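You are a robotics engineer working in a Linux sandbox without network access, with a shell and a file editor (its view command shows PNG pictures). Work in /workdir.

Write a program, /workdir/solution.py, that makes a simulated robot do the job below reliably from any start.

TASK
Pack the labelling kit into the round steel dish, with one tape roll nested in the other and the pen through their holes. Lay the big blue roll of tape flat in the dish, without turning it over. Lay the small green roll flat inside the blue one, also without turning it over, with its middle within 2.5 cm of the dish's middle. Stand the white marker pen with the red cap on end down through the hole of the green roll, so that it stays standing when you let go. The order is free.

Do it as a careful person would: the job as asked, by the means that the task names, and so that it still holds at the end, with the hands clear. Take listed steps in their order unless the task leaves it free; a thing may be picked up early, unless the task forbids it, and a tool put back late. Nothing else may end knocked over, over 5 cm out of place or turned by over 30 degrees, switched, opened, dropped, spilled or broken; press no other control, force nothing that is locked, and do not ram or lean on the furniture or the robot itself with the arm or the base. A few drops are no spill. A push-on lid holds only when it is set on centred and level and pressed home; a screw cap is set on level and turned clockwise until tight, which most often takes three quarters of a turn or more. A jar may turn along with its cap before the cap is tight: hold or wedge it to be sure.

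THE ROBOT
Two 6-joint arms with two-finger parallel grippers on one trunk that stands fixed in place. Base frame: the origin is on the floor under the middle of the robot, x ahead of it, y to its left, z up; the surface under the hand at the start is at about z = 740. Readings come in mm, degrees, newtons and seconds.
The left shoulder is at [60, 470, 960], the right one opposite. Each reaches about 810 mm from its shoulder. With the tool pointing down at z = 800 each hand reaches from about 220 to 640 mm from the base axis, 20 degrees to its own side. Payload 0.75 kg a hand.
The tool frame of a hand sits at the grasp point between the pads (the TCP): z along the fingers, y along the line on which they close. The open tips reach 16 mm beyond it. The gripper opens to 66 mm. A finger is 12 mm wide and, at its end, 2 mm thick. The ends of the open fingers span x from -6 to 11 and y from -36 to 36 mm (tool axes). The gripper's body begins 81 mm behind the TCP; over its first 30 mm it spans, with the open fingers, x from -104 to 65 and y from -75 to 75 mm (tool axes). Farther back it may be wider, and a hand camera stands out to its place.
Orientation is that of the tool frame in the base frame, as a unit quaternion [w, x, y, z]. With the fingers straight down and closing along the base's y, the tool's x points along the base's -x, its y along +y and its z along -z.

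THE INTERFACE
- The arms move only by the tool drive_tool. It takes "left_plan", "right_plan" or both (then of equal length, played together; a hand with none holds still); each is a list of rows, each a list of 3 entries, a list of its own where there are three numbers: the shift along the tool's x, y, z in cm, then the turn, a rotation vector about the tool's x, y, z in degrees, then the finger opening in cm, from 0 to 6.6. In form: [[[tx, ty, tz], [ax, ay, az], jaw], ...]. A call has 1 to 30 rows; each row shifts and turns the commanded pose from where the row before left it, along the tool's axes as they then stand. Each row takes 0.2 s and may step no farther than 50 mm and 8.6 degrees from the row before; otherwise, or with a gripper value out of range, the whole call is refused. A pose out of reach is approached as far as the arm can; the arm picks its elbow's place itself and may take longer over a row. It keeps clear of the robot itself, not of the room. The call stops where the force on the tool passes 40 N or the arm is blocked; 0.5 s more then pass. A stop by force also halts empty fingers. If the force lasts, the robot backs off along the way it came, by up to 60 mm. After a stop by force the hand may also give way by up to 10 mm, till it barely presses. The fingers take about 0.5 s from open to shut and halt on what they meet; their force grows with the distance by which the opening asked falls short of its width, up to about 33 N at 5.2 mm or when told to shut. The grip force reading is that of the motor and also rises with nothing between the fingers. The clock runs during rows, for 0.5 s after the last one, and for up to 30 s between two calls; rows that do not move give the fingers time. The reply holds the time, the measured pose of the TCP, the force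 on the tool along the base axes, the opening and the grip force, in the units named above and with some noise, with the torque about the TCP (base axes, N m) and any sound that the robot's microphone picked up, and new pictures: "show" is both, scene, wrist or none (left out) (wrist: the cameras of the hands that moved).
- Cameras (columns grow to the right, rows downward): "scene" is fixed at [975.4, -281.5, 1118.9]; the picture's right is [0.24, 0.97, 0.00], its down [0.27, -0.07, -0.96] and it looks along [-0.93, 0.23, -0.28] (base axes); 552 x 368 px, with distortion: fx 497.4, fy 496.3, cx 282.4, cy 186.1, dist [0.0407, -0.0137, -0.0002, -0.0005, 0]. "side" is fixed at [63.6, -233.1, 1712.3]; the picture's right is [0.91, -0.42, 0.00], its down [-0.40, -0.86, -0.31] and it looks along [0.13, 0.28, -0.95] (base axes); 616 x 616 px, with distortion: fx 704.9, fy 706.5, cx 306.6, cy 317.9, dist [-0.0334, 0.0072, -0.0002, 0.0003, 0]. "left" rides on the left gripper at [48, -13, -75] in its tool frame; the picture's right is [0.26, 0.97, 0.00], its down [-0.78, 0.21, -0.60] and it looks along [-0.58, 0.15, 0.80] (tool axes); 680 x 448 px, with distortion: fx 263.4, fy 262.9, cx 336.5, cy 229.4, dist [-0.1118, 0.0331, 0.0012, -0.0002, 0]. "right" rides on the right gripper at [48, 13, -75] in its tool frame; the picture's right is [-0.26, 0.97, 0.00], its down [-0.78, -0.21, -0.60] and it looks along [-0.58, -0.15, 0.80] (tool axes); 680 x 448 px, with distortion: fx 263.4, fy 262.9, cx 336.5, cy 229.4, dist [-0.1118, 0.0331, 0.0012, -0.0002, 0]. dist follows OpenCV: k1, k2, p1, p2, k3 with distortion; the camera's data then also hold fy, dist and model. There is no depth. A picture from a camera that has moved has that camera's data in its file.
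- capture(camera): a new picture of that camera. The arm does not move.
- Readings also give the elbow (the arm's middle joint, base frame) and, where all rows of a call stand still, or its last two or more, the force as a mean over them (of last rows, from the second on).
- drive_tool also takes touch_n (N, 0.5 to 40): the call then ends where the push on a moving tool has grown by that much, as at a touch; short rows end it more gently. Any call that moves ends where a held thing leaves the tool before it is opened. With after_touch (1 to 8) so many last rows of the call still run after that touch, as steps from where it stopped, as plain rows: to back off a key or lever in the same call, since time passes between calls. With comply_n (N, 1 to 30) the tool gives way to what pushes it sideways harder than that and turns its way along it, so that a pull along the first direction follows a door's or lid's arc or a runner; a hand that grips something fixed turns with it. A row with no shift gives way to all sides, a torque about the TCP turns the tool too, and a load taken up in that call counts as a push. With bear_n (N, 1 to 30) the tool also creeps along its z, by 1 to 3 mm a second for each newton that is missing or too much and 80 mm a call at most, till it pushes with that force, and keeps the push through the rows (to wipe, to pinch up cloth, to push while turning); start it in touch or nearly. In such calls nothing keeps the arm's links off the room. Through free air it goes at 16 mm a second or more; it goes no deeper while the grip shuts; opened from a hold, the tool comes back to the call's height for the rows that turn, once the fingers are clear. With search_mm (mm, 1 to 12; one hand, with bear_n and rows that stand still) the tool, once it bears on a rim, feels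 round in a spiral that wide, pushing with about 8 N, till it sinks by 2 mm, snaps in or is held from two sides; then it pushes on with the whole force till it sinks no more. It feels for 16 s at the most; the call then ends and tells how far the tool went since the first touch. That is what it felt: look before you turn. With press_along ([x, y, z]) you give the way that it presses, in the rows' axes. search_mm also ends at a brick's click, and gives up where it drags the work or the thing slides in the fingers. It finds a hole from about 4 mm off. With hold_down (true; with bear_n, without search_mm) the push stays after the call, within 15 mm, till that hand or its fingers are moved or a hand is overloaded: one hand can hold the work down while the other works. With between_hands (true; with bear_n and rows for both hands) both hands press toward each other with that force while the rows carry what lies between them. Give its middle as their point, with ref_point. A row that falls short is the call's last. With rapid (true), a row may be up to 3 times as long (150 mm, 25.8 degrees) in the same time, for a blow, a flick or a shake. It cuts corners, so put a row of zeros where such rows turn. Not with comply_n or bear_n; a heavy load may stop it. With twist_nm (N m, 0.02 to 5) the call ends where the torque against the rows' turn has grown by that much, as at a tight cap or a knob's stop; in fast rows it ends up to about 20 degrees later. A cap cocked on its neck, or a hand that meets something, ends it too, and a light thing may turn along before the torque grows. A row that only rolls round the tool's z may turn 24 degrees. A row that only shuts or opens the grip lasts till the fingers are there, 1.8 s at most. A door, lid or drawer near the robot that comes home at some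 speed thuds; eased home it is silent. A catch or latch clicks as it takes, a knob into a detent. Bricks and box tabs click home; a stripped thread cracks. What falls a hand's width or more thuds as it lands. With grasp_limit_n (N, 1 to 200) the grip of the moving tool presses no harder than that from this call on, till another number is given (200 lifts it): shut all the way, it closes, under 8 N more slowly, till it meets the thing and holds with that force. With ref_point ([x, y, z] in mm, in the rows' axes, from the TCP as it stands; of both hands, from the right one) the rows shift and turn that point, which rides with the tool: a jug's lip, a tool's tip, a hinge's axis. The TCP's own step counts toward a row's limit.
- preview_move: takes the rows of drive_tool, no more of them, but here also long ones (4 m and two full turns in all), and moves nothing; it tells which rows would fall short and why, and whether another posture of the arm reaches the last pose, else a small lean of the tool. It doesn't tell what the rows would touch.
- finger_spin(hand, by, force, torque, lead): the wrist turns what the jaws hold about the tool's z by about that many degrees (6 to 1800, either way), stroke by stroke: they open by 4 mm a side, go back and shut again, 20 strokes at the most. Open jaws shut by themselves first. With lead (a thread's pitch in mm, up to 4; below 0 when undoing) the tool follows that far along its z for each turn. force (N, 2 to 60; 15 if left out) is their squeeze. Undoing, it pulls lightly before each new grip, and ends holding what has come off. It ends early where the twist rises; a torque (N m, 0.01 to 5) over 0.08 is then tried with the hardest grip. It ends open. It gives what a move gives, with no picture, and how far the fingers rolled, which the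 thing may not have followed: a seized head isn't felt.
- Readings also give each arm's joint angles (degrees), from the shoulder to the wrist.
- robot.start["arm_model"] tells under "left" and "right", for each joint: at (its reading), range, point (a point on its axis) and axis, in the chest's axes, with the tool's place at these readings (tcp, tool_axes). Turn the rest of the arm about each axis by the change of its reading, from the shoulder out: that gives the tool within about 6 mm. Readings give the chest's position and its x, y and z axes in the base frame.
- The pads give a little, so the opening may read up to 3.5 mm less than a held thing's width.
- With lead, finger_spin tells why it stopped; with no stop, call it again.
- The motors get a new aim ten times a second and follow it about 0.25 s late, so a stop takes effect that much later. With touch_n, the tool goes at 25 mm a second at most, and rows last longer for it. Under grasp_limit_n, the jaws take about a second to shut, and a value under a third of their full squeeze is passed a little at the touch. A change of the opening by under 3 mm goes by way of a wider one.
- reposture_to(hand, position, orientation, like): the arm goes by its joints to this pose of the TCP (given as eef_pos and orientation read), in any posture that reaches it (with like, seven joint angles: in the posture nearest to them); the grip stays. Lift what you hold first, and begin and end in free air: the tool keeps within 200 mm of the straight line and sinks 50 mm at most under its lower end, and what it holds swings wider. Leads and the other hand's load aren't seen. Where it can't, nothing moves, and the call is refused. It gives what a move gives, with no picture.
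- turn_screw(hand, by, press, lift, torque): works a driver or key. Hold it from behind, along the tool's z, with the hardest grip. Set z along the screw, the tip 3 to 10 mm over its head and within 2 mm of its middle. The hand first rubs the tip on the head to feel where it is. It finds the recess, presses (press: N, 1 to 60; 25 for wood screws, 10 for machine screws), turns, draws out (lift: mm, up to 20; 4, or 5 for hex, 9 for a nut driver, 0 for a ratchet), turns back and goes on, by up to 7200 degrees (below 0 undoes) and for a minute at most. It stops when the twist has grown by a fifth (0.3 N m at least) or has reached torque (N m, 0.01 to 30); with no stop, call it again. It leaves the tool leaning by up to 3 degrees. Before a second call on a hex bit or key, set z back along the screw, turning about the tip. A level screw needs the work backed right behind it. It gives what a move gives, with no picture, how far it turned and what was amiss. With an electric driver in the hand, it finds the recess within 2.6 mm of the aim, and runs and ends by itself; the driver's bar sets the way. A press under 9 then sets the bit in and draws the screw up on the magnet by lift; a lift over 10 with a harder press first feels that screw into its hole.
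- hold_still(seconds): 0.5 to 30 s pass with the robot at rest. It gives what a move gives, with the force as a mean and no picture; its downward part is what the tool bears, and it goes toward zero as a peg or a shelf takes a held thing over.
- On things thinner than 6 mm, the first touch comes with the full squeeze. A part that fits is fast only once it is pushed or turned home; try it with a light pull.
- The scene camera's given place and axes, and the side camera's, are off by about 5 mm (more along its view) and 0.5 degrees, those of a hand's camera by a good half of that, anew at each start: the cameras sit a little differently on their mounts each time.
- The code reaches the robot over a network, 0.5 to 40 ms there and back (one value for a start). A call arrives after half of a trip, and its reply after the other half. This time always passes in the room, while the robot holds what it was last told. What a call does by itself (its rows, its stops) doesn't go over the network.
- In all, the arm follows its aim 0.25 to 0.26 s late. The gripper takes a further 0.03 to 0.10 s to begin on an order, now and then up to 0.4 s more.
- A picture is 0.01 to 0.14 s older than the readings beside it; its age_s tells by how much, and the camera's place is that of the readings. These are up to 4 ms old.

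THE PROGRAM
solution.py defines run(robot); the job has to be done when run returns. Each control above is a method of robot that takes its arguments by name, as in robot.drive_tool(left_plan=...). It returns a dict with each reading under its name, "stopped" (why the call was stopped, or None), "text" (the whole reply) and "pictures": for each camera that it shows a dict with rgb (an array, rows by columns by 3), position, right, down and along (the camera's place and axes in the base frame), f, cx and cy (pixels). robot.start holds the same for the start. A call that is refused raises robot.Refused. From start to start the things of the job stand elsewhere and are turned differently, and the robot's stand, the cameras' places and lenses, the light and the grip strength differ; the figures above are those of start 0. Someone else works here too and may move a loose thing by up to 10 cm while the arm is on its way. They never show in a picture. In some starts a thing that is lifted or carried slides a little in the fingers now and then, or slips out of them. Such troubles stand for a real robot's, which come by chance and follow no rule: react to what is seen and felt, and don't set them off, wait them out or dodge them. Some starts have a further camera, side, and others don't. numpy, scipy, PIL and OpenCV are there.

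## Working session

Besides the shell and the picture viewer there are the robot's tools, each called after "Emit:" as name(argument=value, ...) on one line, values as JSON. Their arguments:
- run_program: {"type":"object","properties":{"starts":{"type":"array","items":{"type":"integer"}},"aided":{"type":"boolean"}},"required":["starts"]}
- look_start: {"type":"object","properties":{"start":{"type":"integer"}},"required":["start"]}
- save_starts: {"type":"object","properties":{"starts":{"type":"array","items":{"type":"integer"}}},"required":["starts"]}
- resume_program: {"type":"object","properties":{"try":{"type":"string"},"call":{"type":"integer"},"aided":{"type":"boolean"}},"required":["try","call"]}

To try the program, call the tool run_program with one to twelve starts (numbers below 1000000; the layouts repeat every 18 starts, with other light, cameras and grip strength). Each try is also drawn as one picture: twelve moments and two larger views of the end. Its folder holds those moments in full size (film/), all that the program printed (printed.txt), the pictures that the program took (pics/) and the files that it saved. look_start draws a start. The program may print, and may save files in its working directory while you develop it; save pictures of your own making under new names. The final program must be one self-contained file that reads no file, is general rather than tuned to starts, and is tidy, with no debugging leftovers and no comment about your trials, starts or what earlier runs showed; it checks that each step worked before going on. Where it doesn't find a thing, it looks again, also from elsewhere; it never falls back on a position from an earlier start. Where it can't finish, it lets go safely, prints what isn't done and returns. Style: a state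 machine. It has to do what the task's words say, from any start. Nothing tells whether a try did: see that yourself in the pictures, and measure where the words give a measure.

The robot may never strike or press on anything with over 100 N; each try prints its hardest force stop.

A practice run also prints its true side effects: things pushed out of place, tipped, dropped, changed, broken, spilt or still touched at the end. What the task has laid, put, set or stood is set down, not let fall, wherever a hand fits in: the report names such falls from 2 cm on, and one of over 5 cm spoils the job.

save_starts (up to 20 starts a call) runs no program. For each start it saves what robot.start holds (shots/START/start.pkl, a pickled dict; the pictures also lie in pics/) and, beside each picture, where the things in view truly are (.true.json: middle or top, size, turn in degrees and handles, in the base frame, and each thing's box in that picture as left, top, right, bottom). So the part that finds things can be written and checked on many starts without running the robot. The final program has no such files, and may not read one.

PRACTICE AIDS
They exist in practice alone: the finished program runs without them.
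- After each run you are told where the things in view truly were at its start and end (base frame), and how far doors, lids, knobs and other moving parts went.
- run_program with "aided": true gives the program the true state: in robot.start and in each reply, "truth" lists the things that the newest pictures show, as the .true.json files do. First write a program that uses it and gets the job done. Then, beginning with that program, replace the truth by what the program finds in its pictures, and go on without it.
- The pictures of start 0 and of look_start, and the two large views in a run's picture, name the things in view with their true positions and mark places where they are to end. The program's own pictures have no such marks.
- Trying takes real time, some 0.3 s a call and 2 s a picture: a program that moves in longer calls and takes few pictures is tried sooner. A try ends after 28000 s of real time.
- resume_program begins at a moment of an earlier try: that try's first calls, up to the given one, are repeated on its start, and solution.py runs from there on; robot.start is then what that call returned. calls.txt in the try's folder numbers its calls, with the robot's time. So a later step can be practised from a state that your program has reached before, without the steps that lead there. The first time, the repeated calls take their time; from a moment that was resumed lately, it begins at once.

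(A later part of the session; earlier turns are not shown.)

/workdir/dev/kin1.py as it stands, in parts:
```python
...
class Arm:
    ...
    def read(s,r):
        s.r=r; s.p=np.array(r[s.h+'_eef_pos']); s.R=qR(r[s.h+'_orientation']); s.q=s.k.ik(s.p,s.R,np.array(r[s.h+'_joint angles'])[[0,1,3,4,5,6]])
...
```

View /workdir/v/a.png

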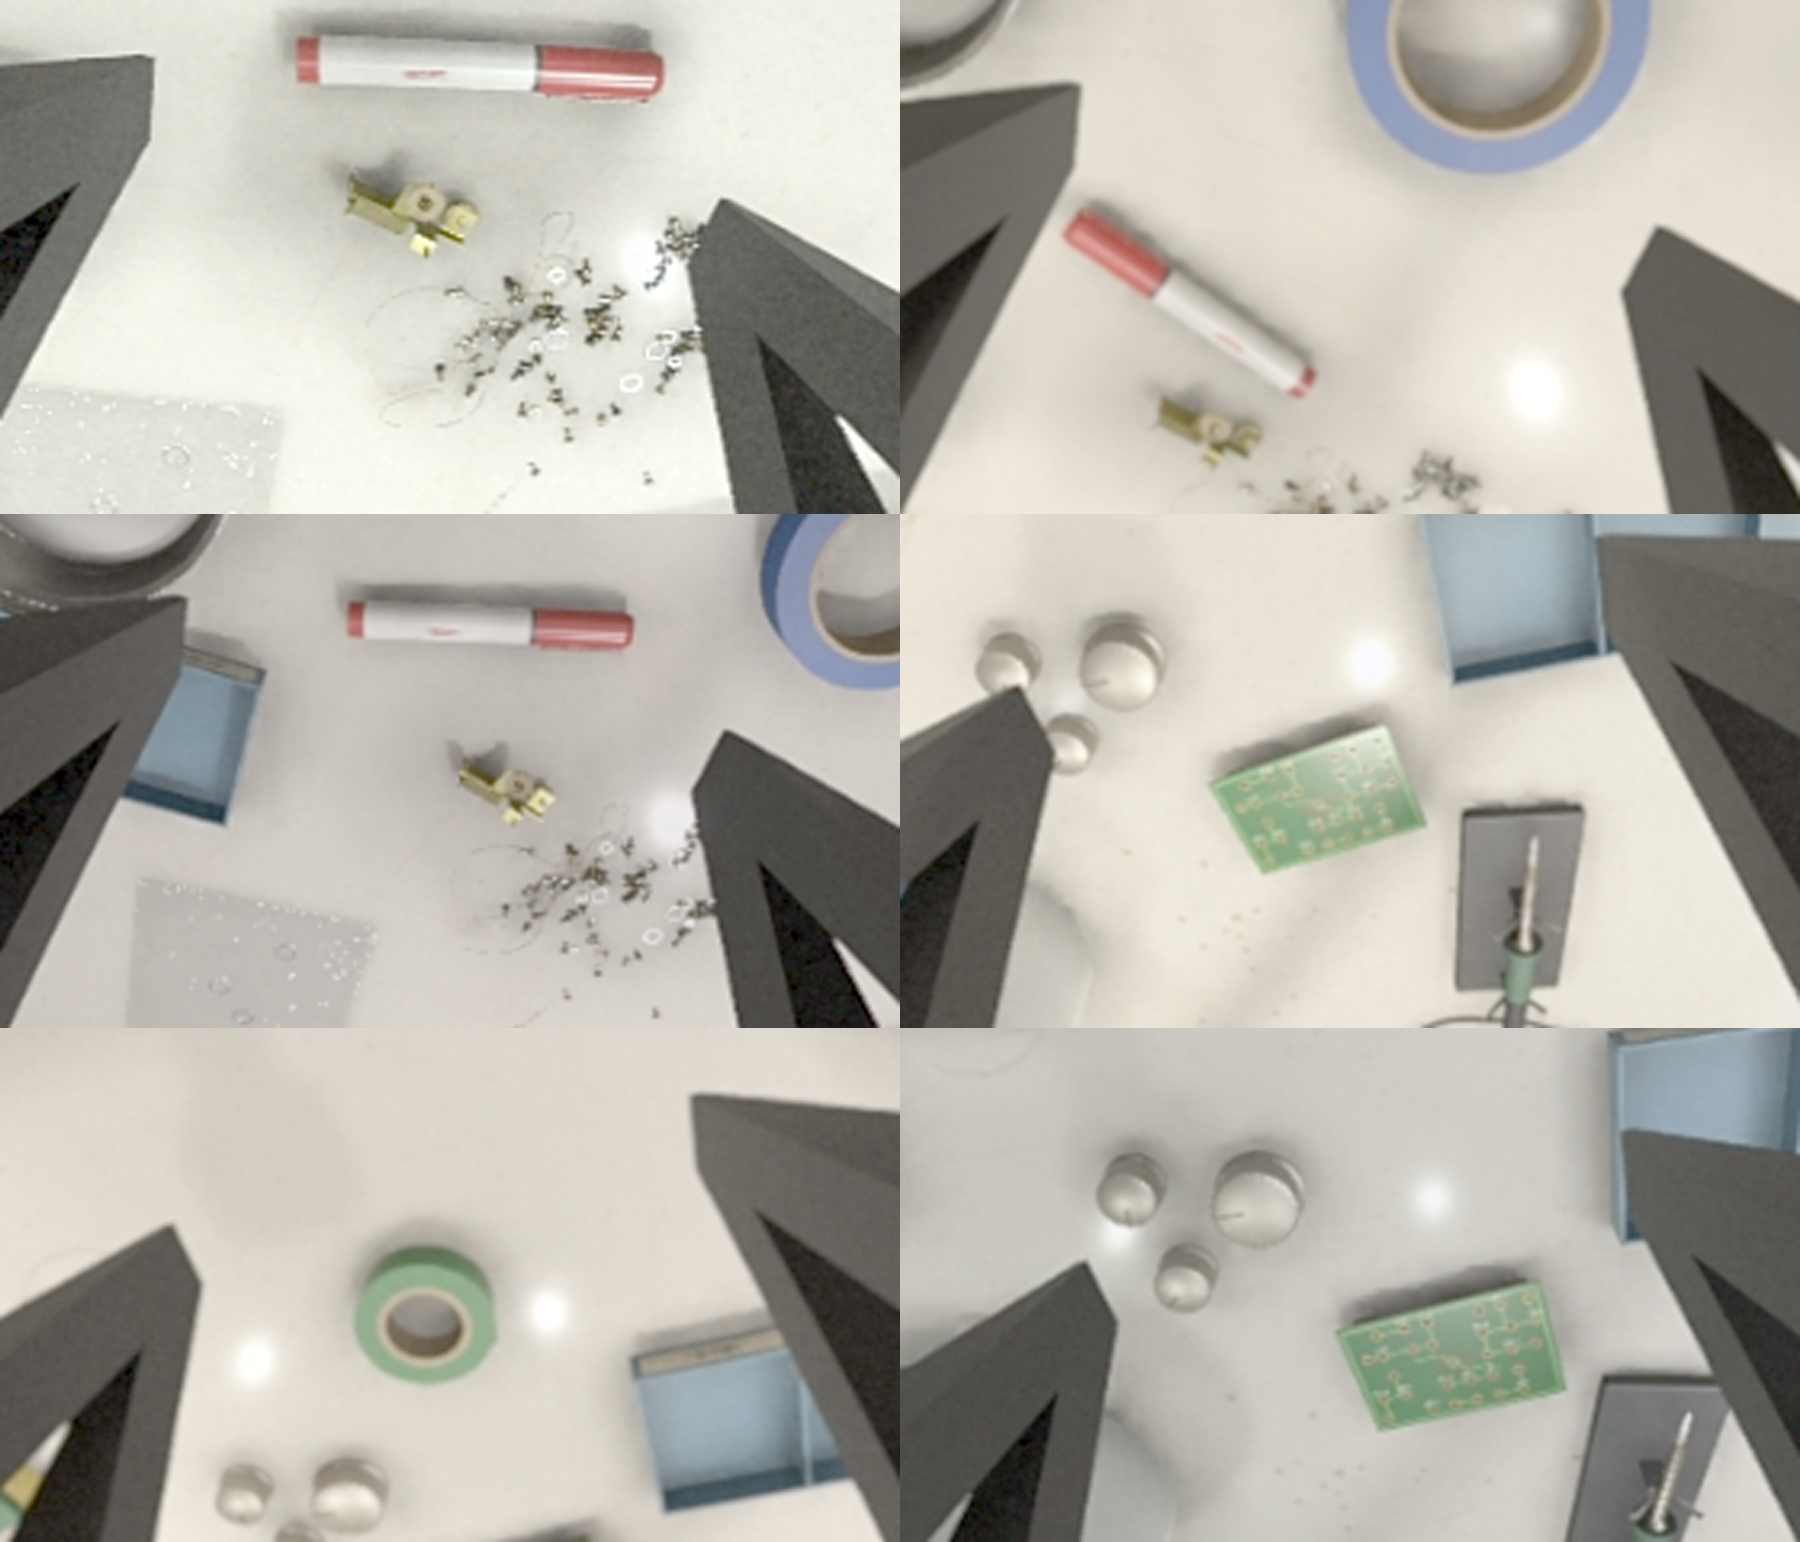

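```bash
mkdir -p /workdir/src; cd /workdir/src; cat > p0_head.py <<'E'
"""Pack the labelling kit: blue roll into the dish, green roll into the blue one, pen on end in the green one.

A hand picks each thing under its own camera. While it sets the thing down, the camera of the other hand
measures the thing against its target. Lengths are in mm and angles in degrees, in the base frame.
"""
import copy
from collections import Counter, namedtuple

import cv2
import numpy as np
from scipy.spatial.transform import Rotation

UP = np.array([0.0, 0.0, 1.0])

TABLE_Z = 740.0
BENCH = (150.0, 700.0, -520.0, 520.0)           # the part of the table that is searched: x and y bounds
TRUNK_FRONT, TRUNK_TOP = 172.0, 833.0           # the slab that carries the arms
DISH_RADIUS, DISH_FLOOR_RADIUS = 73.0, 61.0
DISH_HEIGHT, DISH_DEPTH = 41.0, 27.0            # the rim above the table, and above the dish's floor

# outer, core and hole are radii; bite is how far the finger tips reach down the wall.
Roll = namedtuple("Roll", "outer core hole height bite")
ROLLS = {"blue": Roll(56.0, 41.3, 38.0, 25.0, 16.0), "green": Roll(31.0, 20.4, 17.4, 19.0, 13.0)}

# Along the pen from its flat tail: red plug, white barrel, red cap.
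PEN_PLUG, PEN_CAP, PEN_LENGTH = 8.2, 90.0, 135.0
PEN_PLUG_RADIUS, PEN_RADIUS, PEN_CAP_RADIUS, PEN_TIP_RADIUS = 8.2, 8.5, 8.9, 6.5

# Of a roll or the dish: the middle of its top, and its axis. Of the pen: its tail, and the way to its cap.
Pose = namedtuple("Pose", "point axis")


# ---------------------------------------------------------------- geometry

def unit(v):
    return v / np.linalg.norm(v, axis=-1, keepdims=True)


def turn(vector):
    """The rotation matrix of a rotation vector."""
    return cv2.Rodrigues(np.radians(np.asarray(vector, float)))[0]


def turn_between(start, end):
    """The rotation vector, in base axes, that takes one rotation matrix to another."""
    return Rotation.from_matrix(end @ start.T).as_rotvec(degrees=True)


def angle(a, b):
    return np.degrees(np.arctan2(np.linalg.norm(np.cross(a, b)), a @ b))


def swing(a, b):
    """The smallest rotation that takes direction a to direction b."""
    normal = np.cross(a, b)
    return turn(normal * angle(a, b) / max(np.linalg.norm(normal), 1e-12))


def heading(degrees):
    return np.array([np.cos(np.radians(degrees)), np.sin(np.radians(degrees)), 0.0])


def across(v, axis):
    """The part of v that is square to the axis."""
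    return v - np.multiply.outer(v @ axis, axis)


def spokes(axis, count):
    """Directions evenly spread round an axis."""
    phase = np.arange(count) * 2 * np.pi / count
    return np.column_stack([np.cos(phase), np.sin(phase), 0 * phase]) @ swing(UP, axis).T


def level_distance(a, b):
    return np.linalg.norm((a - b)[..., :2], axis=-1)


E
cat > p1_vision.py <<'E'
# ---------------------------------------------------------------- pictures

class View:
    """A picture with its camera."""

    def __init__(self, picture):
        self.rgb = np.asarray(picture["rgb"], np.float32)
        self.place = np.array(picture["position"], float)
        u, _, vt = np.linalg.svd(np.column_stack([picture["right"], picture["down"], picture["along"]]))
        self.axes = u @ vt
        self.focal = np.array([picture["f"], picture.get("fy", picture["f"])])
        self.centre = np.array([picture["cx"], picture["cy"]])
        self.dist = np.array(picture.get("dist", np.zeros(5)), float)

    def moved(self, rotation=np.eye(3), pivot=0.0, shift=0.0):
        """The same picture, with its camera turned about a pivot and shifted."""
        view = copy.copy(self)
        view.place = rotation @ (self.place - pivot) + pivot + shift
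        view.axes = rotation @ self.axes
        return view

    def project(self, points):
        local = (points - self.place) @ self.axes
        depth = np.maximum(local[..., 2], np.linalg.norm(local[..., :2], axis=-1) / 1.9)
        x, y = local[..., 0] / depth, local[..., 1] / depth
        k1, k2, p1, p2, k3 = self.dist
        r2 = x * x + y * y
        gain = 1 + r2 * (k1 + r2 * (k2 + r2 * k3))
        return np.stack([x * gain + 2 * p1 * x * y + p2 * (r2 + 2 * x * x),
                         y * gain + 2 * p2 * x * y + p1 * (r2 + 2 * y * y)], -1) * self.focal + self.centre

    def rays(self, pixels):
        matrix = np.array([[self.focal[0], 0, self.centre[0]], [0, self.focal[1], self.centre[1]], [0, 0, 1]])
        flat = cv2.undistortPointsIter(np.array(pixels, float).reshape(-1, 1, 2), matrix, self.dist, None, None,
                                       (cv2.TERM_CRITERIA_COUNT, 30, 0)).reshape(-1, 2)
        return unit(np.column_stack([flat, np.ones(len(flat))])) @ self.axes.T

    def colours(self, pixels):
        pixels = pixels.astype(np.float32)
        return cv2.remap(self.rgb, pixels[..., 0], pixels[..., 1], cv2.INTER_LINEAR)

    def shows(self, pixels):
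        return ((pixels > 3) & (pixels < np.array(self.rgb.shape[1::-1]) - 4)).all(-1)


def tint(rgb, colour):
    """How strongly pixels have a colour: over 1 they count as having it."""
    r, g, b = np.moveaxis(rgb, -1, 0)
    total = r + g + b + 20
    if colour == "blue":
        return (b - r) / total / 0.05
    if colour == "green":
        return (g - (2 * r + b) / 3) / total / 0.06
    return (r - np.maximum(g, b)) / total / 0.17


# ---------------------------------------------------------------- outlines and their fit to pictures

# Points on an edge, the edge's direction, the way out of the thing, and what lies on its inner side:
# a colour, "dark" or None for any contrast.
Edge = namedtuple("Edge", "points along out inside")


def circle_edge(centre, radius, axis, radials, out, inside):
    return Edge(centre + radius * radials, np.cross(axis, radials), np.broadcast_to(out, radials.shape), inside)


def line_edge(start, end, count, out, inside):
    points = np.linspace(start, end, count)
    return Edge(points, np.broadcast_to(unit(end - start), points.shape), np.broadcast_to(out, points.shape), inside)


def roll_outline(name, pose, eye):
    roll = ROLLS[name]
    radials = spokes(pose.axis, 96)
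    facing = radials @ (eye - pose.point) - roll.outer
    far, near = radials[facing < 0], radials[facing > 0.3 * np.linalg.norm(eye - pose.point)]
    return {"core": circle_edge(pose.point, roll.core, pose.axis, radials, -radials, name),
            "top": circle_edge(pose.point, roll.outer, pose.axis, far, far, name),
            "foot": circle_edge(pose.point - roll.height * pose.axis, roll.outer, pose.axis, near, near, name)}


def dish_outline(pose, eye):
    radials = spokes(pose.axis, 128)
    return {"rim": circle_edge(pose.point, DISH_RADIUS, pose.axis, radials, radials, None)}


def pen_outline(pose, eye):
    tail, axis = pose
    offset = across(eye - tail, axis)
    toward, level = unit(offset), (eye - tail) @ axis
    sideways = np.cross(axis, toward)
    phase = np.radians(np.linspace(-60, 60, 9))
    arc = np.outer(np.cos(phase), toward) + np.outer(np.sin(phase), sideways)
    edges = {"tail": circle_edge(tail, PEN_PLUG_RADIUS, axis, arc if level > 0 else -arc, -axis, "red"),
             "plug end": circle_edge(tail + PEN_PLUG * axis, PEN_PLUG_RADIUS, axis, arc, axis, "red"),
             "cap end": circle_edge(tail + PEN_CAP * axis, PEN_CAP_RADIUS, axis, arc, -axis, "red"),
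             "tip": circle_edge(tail + PEN_LENGTH * axis, PEN_TIP_RADIUS, axis,
                                arc if level < PEN_LENGTH else -arc, axis, "red")}
    for part, start, end, radius, count, inside in (("plug", 2.0, PEN_PLUG - 2, PEN_PLUG_RADIUS, 5, "red"),
                                                    ("barrel", PEN_PLUG + 4, PEN_CAP - 6, PEN_RADIUS, 20, None),
                                                    ("cap", PEN_CAP + 3, PEN_LENGTH - 7, PEN_CAP_RADIUS, 10, "red")):
        lean = radius / np.linalg.norm(offset)
        for side in (-1, 1):
            out = lean * toward + side * np.sqrt(max(1 - lean ** 2, 0)) * sideways
            edges[f"{part} {side}"] = line_edge(tail + start * axis + radius * out,
                                                tail + end * axis + radius * out, count, out, inside)
    return edges


def outline_of(name):
    if name in ROLLS:
        return lambda pose, eye: roll_outline(name, pose, eye)
    return pen_outline if name == "pen" else dish_outline


def find_edge(view, edge, reach):
    """Look for an edge within reach pixels of where it should be.

    Gives the points at which it shows, the picture's normals there and the pixels found.
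    """
    pixels = view.project(edge.points)
    normals = unit(view.project(edge.points + 0.1 * edge.along) - pixels)[:, ::-1] * [1, -1]
    normals *= np.sign(((view.project(edge.points + 0.1 * edge.out) - pixels) * normals).sum(1))[:, None]
    steps = np.arange(-reach - 2, reach + 2.1, 0.5)
    profile = view.colours(pixels[:, None] + steps[:, None] * normals[:, None])
    inner, outer = profile[:, :-8], profile[:, 8:]
    steps = steps[4:-4]
    contrast = np.linalg.norm(profile[:, 6:-2] - profile[:, 2:-6], axis=-1)
    if edge.inside == "dark":
        likely = (inner.mean(-1) < 110) & (outer.mean(-1) > 1.4 * inner.mean(-1))
    elif edge.inside:
        likely = (tint(inner, edge.inside) > 1) & (tint(outer, edge.inside) < 0.8)
    else:
        likely = True
    peak = np.zeros(contrast.shape, bool)
    peak[:, 1:-1] = (contrast[:, 1:-1] >= contrast[:, :-2]) & (contrast[:, 1:-1] > contrast[:, 2:])
    merit = contrast * (likely & peak & (contrast > 10)) / (1 + (steps / reach) ** 2)
    rows, best = np.arange(len(pixels)), merit.argmax(1).clip(1, len(steps) - 2)
    before, at, after = (contrast[rows, best + k] for k in (-1, 0, 1))
    offset = steps[best] + 0.25 * (before - after) / np.minimum(before - 2 * at + after, -1e-6)
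    found = pixels + offset[:, None] * normals
    good = (merit[rows, best] > 0) & view.shows(found)
    return edge.points[good], normals[good], found[good]


def fit_outline(outline, views, guess, slack=(15, 15, 15), lean=10.0, reaches=(8, 5, 3, 2, 2)):
    """Fit a pose to the edges in one or more views; slack and lean say how far off the guess may be.

    Gives the pose and, for each part of the outline, the share of it that the views bear out.
    """
    pose = guess
    prior = 1 / np.r_[slack, np.radians([lean] * 3)] ** 2
    for reach in reaches:
        rows, misses, parts, asked = [np.zeros((0, 6))], [np.zeros(0)], [], Counter()
        for view in views:
            for part, edge in outline(pose, view.place).items():
                asked[part] += len(edge.points)
                if len(edge.points):
                    points, normals, found = find_edge(view, edge, reach)
                    pixels = view.project(points)
                    slope = np.einsum("kni,ni->nk", view.project(points + np.eye(3)[:, None] * 0.1) - pixels,
                                      normals) * 10
                    rows.append(np.column_stack([slope, np.cross(points - pose.point, slope)]))
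                    misses.append(((found - pixels) * normals).sum(1))
                    parts += [part] * len(points)
        rows, misses = np.vstack(rows), np.concatenate(misses)
        back = np.r_[guess.point - pose.point, np.cross(pose.axis, guess.axis)]
        step = np.zeros(6)
        for scale in np.geomspace(reach / 2, reach / 5, 8):
            weights = 1 / (1 + ((misses - rows @ step) / scale) ** 2) ** 2 / (3 * scale) ** 2
            step = np.linalg.solve(rows.T @ (rows * weights[:, None]) + np.diag(prior),
                                   rows.T @ (weights * misses) + prior * back)
        pose = Pose(pose.point + step[:3], turn(np.degrees(step[3:])) @ pose.axis)
    borne = Counter(part for part, miss in zip(parts, misses - rows @ step) if abs(miss) < 0.8)
    return pose, {part: borne[part] / max(count, 1) for part, count in asked.items()}


def support(name, shares):
    """How well a fit is borne out: from 1 on it is believed."""
    if name in ROLLS:
        return min(shares["core"] / 0.3, max(shares["top"], shares["foot"]) / 0.25)
    if name == "dish":
        return shares["rim"] / 0.4
    plug, cap = (np.mean([shares[part] for part in shares if part.startswith(words)])
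                 for words in (("plug", "tail"), ("cap", "tip")))
    return min(plug, cap) / 0.35


# ---------------------------------------------------------------- finding things

def plan_view(view, z, bounds, cell):
    """The picture laid out on a level plane: the grid's points, their colours and whether they are in view."""
    x, y = np.meshgrid(np.arange(bounds[0], bounds[1], cell), np.arange(bounds[2], bounds[3], cell), indexing="ij")
    grid = np.stack([x, y, np.full(x.shape, z)], -1)
    pixels = view.project(grid)
    return grid, view.colours(pixels), view.shows(pixels)


def round_guesses(name, view, z, bounds):
    """The likeliest poses of a roll or the dish that lies level with its top at z."""
    cell = 2.0
    margin = DISH_RADIUS + 10
    grid, colours, seen = plan_view(view, z, np.add(bounds, margin * np.array([-1, 1, -1, 1])), cell)
    x, y = np.mgrid[-40:41, -40:41] * cell
    radius = np.hypot(x, y)

    def band(inner, outer):
        mask = (radius >= inner) & (radius < outer)
        return mask / mask.sum()

    if name in ROLLS:
        roll = ROLLS[name]
        kernel = band(roll.core, roll.outer) - band(roll.core - 12, roll.core) - band(roll.outer, roll.outer + 8) / 2
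        score = cv2.filter2D((tint(colours, name) > 1).astype(float), -1, kernel)
    else:
        dx, dy = np.gradient(cv2.GaussianBlur(np.log(colours.mean(-1) + 20), (0, 0), 0.7))
        weight = cv2.erode(seen.astype(np.uint8), np.ones((7, 7))) / (dx * dx + dy * dy + 0.03 ** 2)
        ring, phase = band(DISH_RADIUS - 5, DISH_RADIUS + 3), 2 * np.arctan2(y, x)
        score = (cv2.filter2D(((dx * dx - dy * dy) * weight).astype(float), -1, ring * np.cos(phase))
                 + cv2.filter2D((2 * dx * dy * weight).astype(float), -1, ring * np.sin(phase)))
    within = ((grid[..., 0] >= bounds[0]) & (grid[..., 0] <= bounds[1])
              & (grid[..., 1] >= bounds[2]) & (grid[..., 1] <= bounds[3]))
    peaks = within & (score > 0.15) & (score >= cv2.dilate(score, np.ones((15, 15))))
    return [Pose(point, UP) for point in grid[peaks][np.argsort(-score[peaks])[:2]]]


def red_pairs(view):
    """The rays to pairs of red patches that may be the pen's plug and its cap."""
    mask = cv2.morphologyEx((tint(view.rgb, "red") > 1).astype(np.uint8), cv2.MORPH_CLOSE, np.ones((3, 3)))
    count, _, stats, centres = cv2.connectedComponentsWithStats(mask)
    patches = sorted((k for k in range(1, count) if stats[k, 4] >= 8), key=lambda k: -stats[k, 4])[:30]
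    if len(patches) < 2:
        return []
    rays = dict(zip(patches, view.rays(centres[patches])))
    return [(rays[plug], rays[cap]) for plug in patches for cap in patches
            if plug != cap and 0.6 < stats[cap, 4] / stats[plug, 4] < 30]


def pen_guesses(view, locate):
    """Poses of the pen that agree with the red patches; locate gives the point on a ray where it should be."""
    guesses = []
    for plug_ray, cap_ray in red_pairs(view):
        plug, cap = locate(plug_ray), locate(cap_ray)
        if abs(np.linalg.norm(cap - plug) / ((PEN_LENGTH + PEN_CAP - PEN_PLUG) / 2) - 1) < 0.25:
            axis = unit(cap - plug)
            guesses.append(Pose((plug + cap) / 2 - axis * (PEN_PLUG + PEN_CAP + PEN_LENGTH) / 4, axis))
    return guesses


def find(name, view, z, bounds, slack=(15, 15, 15), lean=8.0):
    """Find a thing that lies about level at height z within the bounds. Gives its pose and support, or None."""
    if name == "pen":
        guesses = [guess for guess in pen_guesses(view, lambda ray: view.place + ray * (z - view.place[2]) / ray[2])
                   if bounds[0] < guess.point[0] < bounds[1] and bounds[2] < guess.point[1] < bounds[3]]
    else:
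        guesses = round_guesses(name, view, z, bounds)
    return best_fit(name, [view], guesses, slack, lean)


def best_fit(name, views, guesses, slack=(15, 15, 15), lean=8.0):
    """The best of the fits from several guesses, with its support; None if none is believed."""
    fits = [fit_outline(outline_of(name), views, guess, slack, lean) for guess in guesses]
    fits = [(pose, support(name, shares)) for pose, shares in fits]
    return max((fit for fit in fits if fit[1] >= 1), key=lambda fit: fit[1], default=None)


E
cd ../dev; cat > t_find.py <<'E'
import sys,pickle,json,glob,time
exec(open('../src/p0_head.py').read()+open('../src/p1_vision.py').read())
np.set_printoptions(suppress=True,linewidth=200,precision=1)
NAMES={'masking tape':'blue','insulating tape':'green','steel parts dish':'dish','marker pen':'pen'}
def true_pose(t):
    n=NAMES[t['name']]; c=np.array(t['centre'])
    if n=='pen': a=heading(t['yaw']); return Pose(c-67.5*a,a)
    return Pose(np.r_[c[:2],t['foot_top_z'][1]],UP)
if __name__=='__main__':
  Z={'blue':765,'green':759,'dish':781,'pen':749}
  t0=time.time()
  for s in sys.argv[1:]:
    st=pickle.load(open(f'../shots/{s}/start.pkl','rb')); T={}
    for f in glob.glob(f'../shots/{s}/pics/*.true.json'):
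        for t in json.load(open(f))['things']:
            if t['name'] in NAMES: T[NAMES[t['name']]]=true_pose(t)
    line=f'{s:>3} '
    for n in Z:
        line+='| '+n[0]+' '
        for c in ('scene','side','left','right'):
            if c not in st['pictures']: line+='  x    '; continue
            v=View(st['pictures'][c]); fixed=c in('scene','side')
            r=find(n,v,Z[n],BENCH,(15,15,2) if fixed else (15,15,15),1 if fixed else 8)
            line+=('%3.0f/%.1f'%(level_distance(r[0].point,T[n].point),r[1]) if r else '   -   ')+' '
    print(line)
  print(time.time()-t0)
E
python3 t_find.py $(seq 0 17)
```

```text
  0 | b  11/3.2   5/2.7   8/3.3    -    | g  10/2.8   8/3.3    -       -    | d  12/1.7   5/1.9   8/1.0    -    | p    -      6/2.5   9/2.6    -    
  1 | b   6/3.3   7/3.3  25/3.1    -    | g  10/1.5   8/3.3  34/1.4  17/3.3 | d 237/1.2   6/1.4  23/1.3  22/1.5 | p   4/1.3   8/2.5  28/1.6    -    
  2 | b   9/3.3   2/3.3  26/2.4    -    | g   9/3.3   2/3.3    -     23/3.3 | d   7/2.4   3/1.9 364/1.2    -    | p  11/2.2   3/1.8  26/2.5    -    
  3 | b   4/3.3   6/3.3  25/3.3    -    | g   7/3.3   6/3.3  27/3.3   6/3.3 | d   7/2.2   7/1.8  25/1.6  11/1.6 | p   4/1.6   5/2.5  26/1.6  18/1.6 
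  4 | b  28/3.0   4/3.3   3/3.3    -    | g  22/3.3   2/3.3    -      6/3.1 | d  24/2.1   2/2.1  10/1.2   8/1.2 | p  26/2.0   5/1.5   7/2.6   8/1.6 
  5 | b   3/3.3   9/2.8  20/3.3    -    | g   3/1.6   8/3.3    -     19/3.3 | d   2/2.1   9/1.9   8/1.9  13/1.6 | p   4/2.0   9/1.7  29/1.5    -    
  6 | b  14/1.2   5/3.0  11/2.8    -    | g   9/2.6   5/3.3    -      8/3.3 | d  12/2.3   4/1.6   8/1.2  11/1.7 | p  18/1.7   7/2.4  11/2.0    -    
  7 | b  40/1.2  10/1.9  27/3.0    -    | g  20/2.2  10/3.3  39/1.5   4/3.3 | d  35/1.7  10/2.2  23/1.2    -    | p    -     10/2.2  24/2.3  16/1.6 
  8 | b  36/1.7   7/2.6  20/3.3    -    | g  12/3.1   7/3.3    -     11/3.3 | d  26/2.3  10/1.4    -       -    | p    -       -     27/1.8   9/1.8 
  9 | b  11/3.3   2/2.2  22/3.3    -    | g  25/1.7   0/2.7  23/3.3  18/3.3 | d  19/1.4   5/1.8  12/1.9    -    | p  18/1.2   2/1.6   3/2.4    -    
 10 | b   7/3.3   4/3.3  30/3.3    -    | g   8/2.5   4/3.3    -     18/3.3 | d  13/2.1   5/2.1    -       -    | p   6/2.1   4/2.7  26/1.9    -    
 11 | b  14/1.2   3/3.2  13/3.3    -    | g   9/2.9   3/2.9    -     17/3.3 | d  10/2.2   2/2.3  14/1.7  22/1.0 | p    -       -     11/2.4  24/1.1 
 12 | b   5/2.3   9/2.2   6/3.1    -    | g   4/3.2  10/3.3  10/3.3  37/3.3 | d 164/1.4   8/2.3  10/1.6    -    | p    -       -      8/2.7    -    
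 13 | b   1/3.3   4/3.0  10/2.6    -    | g   3/3.1   2/3.3    -      9/3.3 | d   3/1.7   2/2.1  13/1.6   6/1.9 | p   2/2.1   5/2.1  12/1.4  12/1.2 
 14 | b   8/3.3   1/3.3  20/3.3  19/1.7 | g  12/3.2   1/3.3  21/1.9   8/3.3 | d  16/2.0   2/2.0  16/1.3  20/1.6 | p    -      1/2.5    -       -    
 15 | b   5/3.3   4/3.3    -       -    | g   5/3.3   2/3.3    -     10/3.3 | d   5/2.2   4/1.9    -       -    | p   4/2.0   4/2.2   4/1.9   3/1.7 
 16 | b  18/3.3   6/2.5  13/2.0    -    | g  17/3.3   6/3.3    -      4/3.3 | d  47/1.2   6/2.1  10/1.2    -    | p  17/1.1    -     13/1.4    -    
 17 | b  20/1.6   5/2.5   4/3.3  15/3.3 | g  19/2.7   4/3.3   6/3.3  13/3.1 | d  20/1.9   6/1.3   7/1.8  13/1.7 | p    -      5/2.4   6/1.6    -    
20.382511138916016
```

Emit:
save_starts(starts=[100,101,102,103,104,105,106,107,108,109,110,111,112,113,114,115,116,117])

```text
shots/100: start.pkl, pics/000_scene.true.json, pics/000_right.true.json, pics/000_left.true.json, pics/000_side.true.json
shots/101: start.pkl, pics/000_scene.true.json, pics/000_right.true.json, pics/000_left.true.json, pics/000_side.true.json
shots/102: start.pkl, pics/000_scene.true.json, pics/000_right.true.json, pics/000_left.true.json, pics/000_side.true.json
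shots/103: start.pkl, pics/000_scene.true.json, pics/000_right.true.json, pics/000_left.true.json, pics/000_side.true.json
shots/104: start.pkl, pics/000_scene.true.json, pics/000_right.true.json, pics/000_left.true.json, pics/000_side.true.json
shots/105: start.pkl, pics/000_scene.true.json, pics/000_right.true.json, pics/000_left.true.json, pics/000_side.true.json
shots/106: start.pkl, pics/000_scene.true.json, pics/000_right.true.json, pics/000_left.true.json, pics/000_side.true.json
shots/107: start.pkl, pics/000_scene.true.json, pics/000_right.true.json, pics/000_left.true.json, pics/000_side.true.json
shots/108: start.pkl, pics/000_scene.true.json, pics/000_right.true.json, pics/000_left.true.json, pics/000_side.true.json
shots/109: start.pkl, pics/000_scene.true.json, pics/000_right.true.json, pics/000_left.true.json, pics/000_side.true.json
shots/110: start.pkl, pics/000_scene.true.json, pics/000_right.true.json, pics/000_left.true.json, pics/000_side.true.json
shots/111: start.pkl, pics/000_scene.true.json, pics/000_right.true.json, pics/000_left.true.json, pics/000_side.true.json
shots/112: start.pkl, pics/000_scene.true.json, pics/000_right.true.json, pics/000_left.true.json, pics/000_side.true.json
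shots/113: start.pkl, pics/000_scene.true.json, pics/000_right.true.json, pics/000_left.true.json, pics/000_side.true.json
shots/114: start.pkl, pics/000_scene.true.json, pics/000_right.true.json, pics/000_left.true.json, pics/000_side.true.json
shots/115: start.pkl, pics/000_scene.true.json, pics/000_right.true.json, pics/000_left.true.json, pics/000_side.true.json
shots/116: start.pkl, pics/000_scene.true.json, pics/000_right.true.json, pics/000_left.true.json, pics/000_side.true.json
shots/117: start.pkl, pics/000_scene.true.json, pics/000_right.true.json, pics/000_left.true.json, pics/000_side.true.json
```

```bash
cd /workdir; ls; ls src dev runs; cat src/p0_head.py
```

```text
dev
mont.py
pics
runs
shots
solution.py
src
start0
tools_list.py
v
dev:
an1.py
an2.py
an3.py
an4.py
an5.py
ex2.py
ex3.py
kin0.py
kin1.py
t_find.py
vis0.py

runs:
002_start0
003_start9
004_start3
004_start9

src:
p0_head.py
p1_vision.py
"""Pack the labelling kit: blue roll into the dish, green roll into the blue one, pen on end in the green one.

A hand picks each thing under its own camera. While it sets the thing down, the camera of the other hand
measures the thing against its target. Lengths are in mm and angles in degrees, in the base frame.
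"""
import copy
from collections import Counter, namedtuple

import cv2
import numpy as np
from scipy.spatial.transform import Rotation

UP = np.array([0.0, 0.0, 1.0])

TABLE_Z = 740.0
BENCH = (150.0, 700.0, -520.0, 520.0)           # the part of the table that is searched: x and y bounds
TRUNK_FRONT, TRUNK_TOP = 172.0, 833.0           # the slab that carries the arms
DISH_RADIUS, DISH_FLOOR_RADIUS = 73.0, 61.0
DISH_HEIGHT, DISH_DEPTH = 41.0, 27.0            # the rim above the table, and above the dish's floor

# outer, core and hole are radii; bite is how far the finger tips reach down the wall.
Roll = namedtuple("Roll", "outer core hole height bite")
ROLLS = {"blue": Roll(56.0, 41.3, 38.0, 25.0, 16.0), "green": Roll(31.0, 20.4, 17.4, 19.0, 13.0)}

# Along the pen from its flat tail: red plug, white barrel, red cap.
PEN_PLUG, PEN_CAP, PEN_LENGTH = 8.2, 90.0, 135.0
PEN_PLUG_RADIUS, PEN_RADIUS, PEN_CAP_RADIUS, PEN_TIP_RADIUS = 8.2, 8.5, 8.9, 6.5

# Of a roll or the dish: the middle of its top, and its axis. Of the pen: its tail, and the way to its cap.
Pose = namedtuple("Pose", "point axis")


# ---------------------------------------------------------------- geometry

def unit(v):
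    return v / np.linalg.norm(v, axis=-1, keepdims=True)


def turn(vector):
    """The rotation matrix of a rotation vector."""
    return cv2.Rodrigues(np.radians(np.asarray(vector, float)))[0]


def turn_between(start, end):
    """The rotation vector, in base axes, that takes one rotation matrix to another."""
    return Rotation.from_matrix(end @ start.T).as_rotvec(degrees=True)


def angle(a, b):
    return np.degrees(np.arctan2(np.linalg.norm(np.cross(a, b)), a @ b))


def swing(a, b):
    """The smallest rotation that takes direction a to direction b."""
    normal = np.cross(a, b)
    return turn(normal * angle(a, b) / max(np.linalg.norm(normal), 1e-12))


def heading(degrees):
    return np.array([np.cos(np.radians(degrees)), np.sin(np.radians(degrees)), 0.0])


def across(v, axis):
    """The part of v that is square to the axis."""
    return v - np.multiply.outer(v @ axis, axis)


def spokes(axis, count):
    """Directions evenly spread round an axis."""
    phase = np.arange(count) * 2 * np.pi / count
    return np.column_stack([np.cos(phase), np.sin(phase), 0 * phase]) @ swing(UP, axis).T


def level_distance(a, b):
    return np.linalg.norm((a - b)[..., :2], axis=-1)
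```

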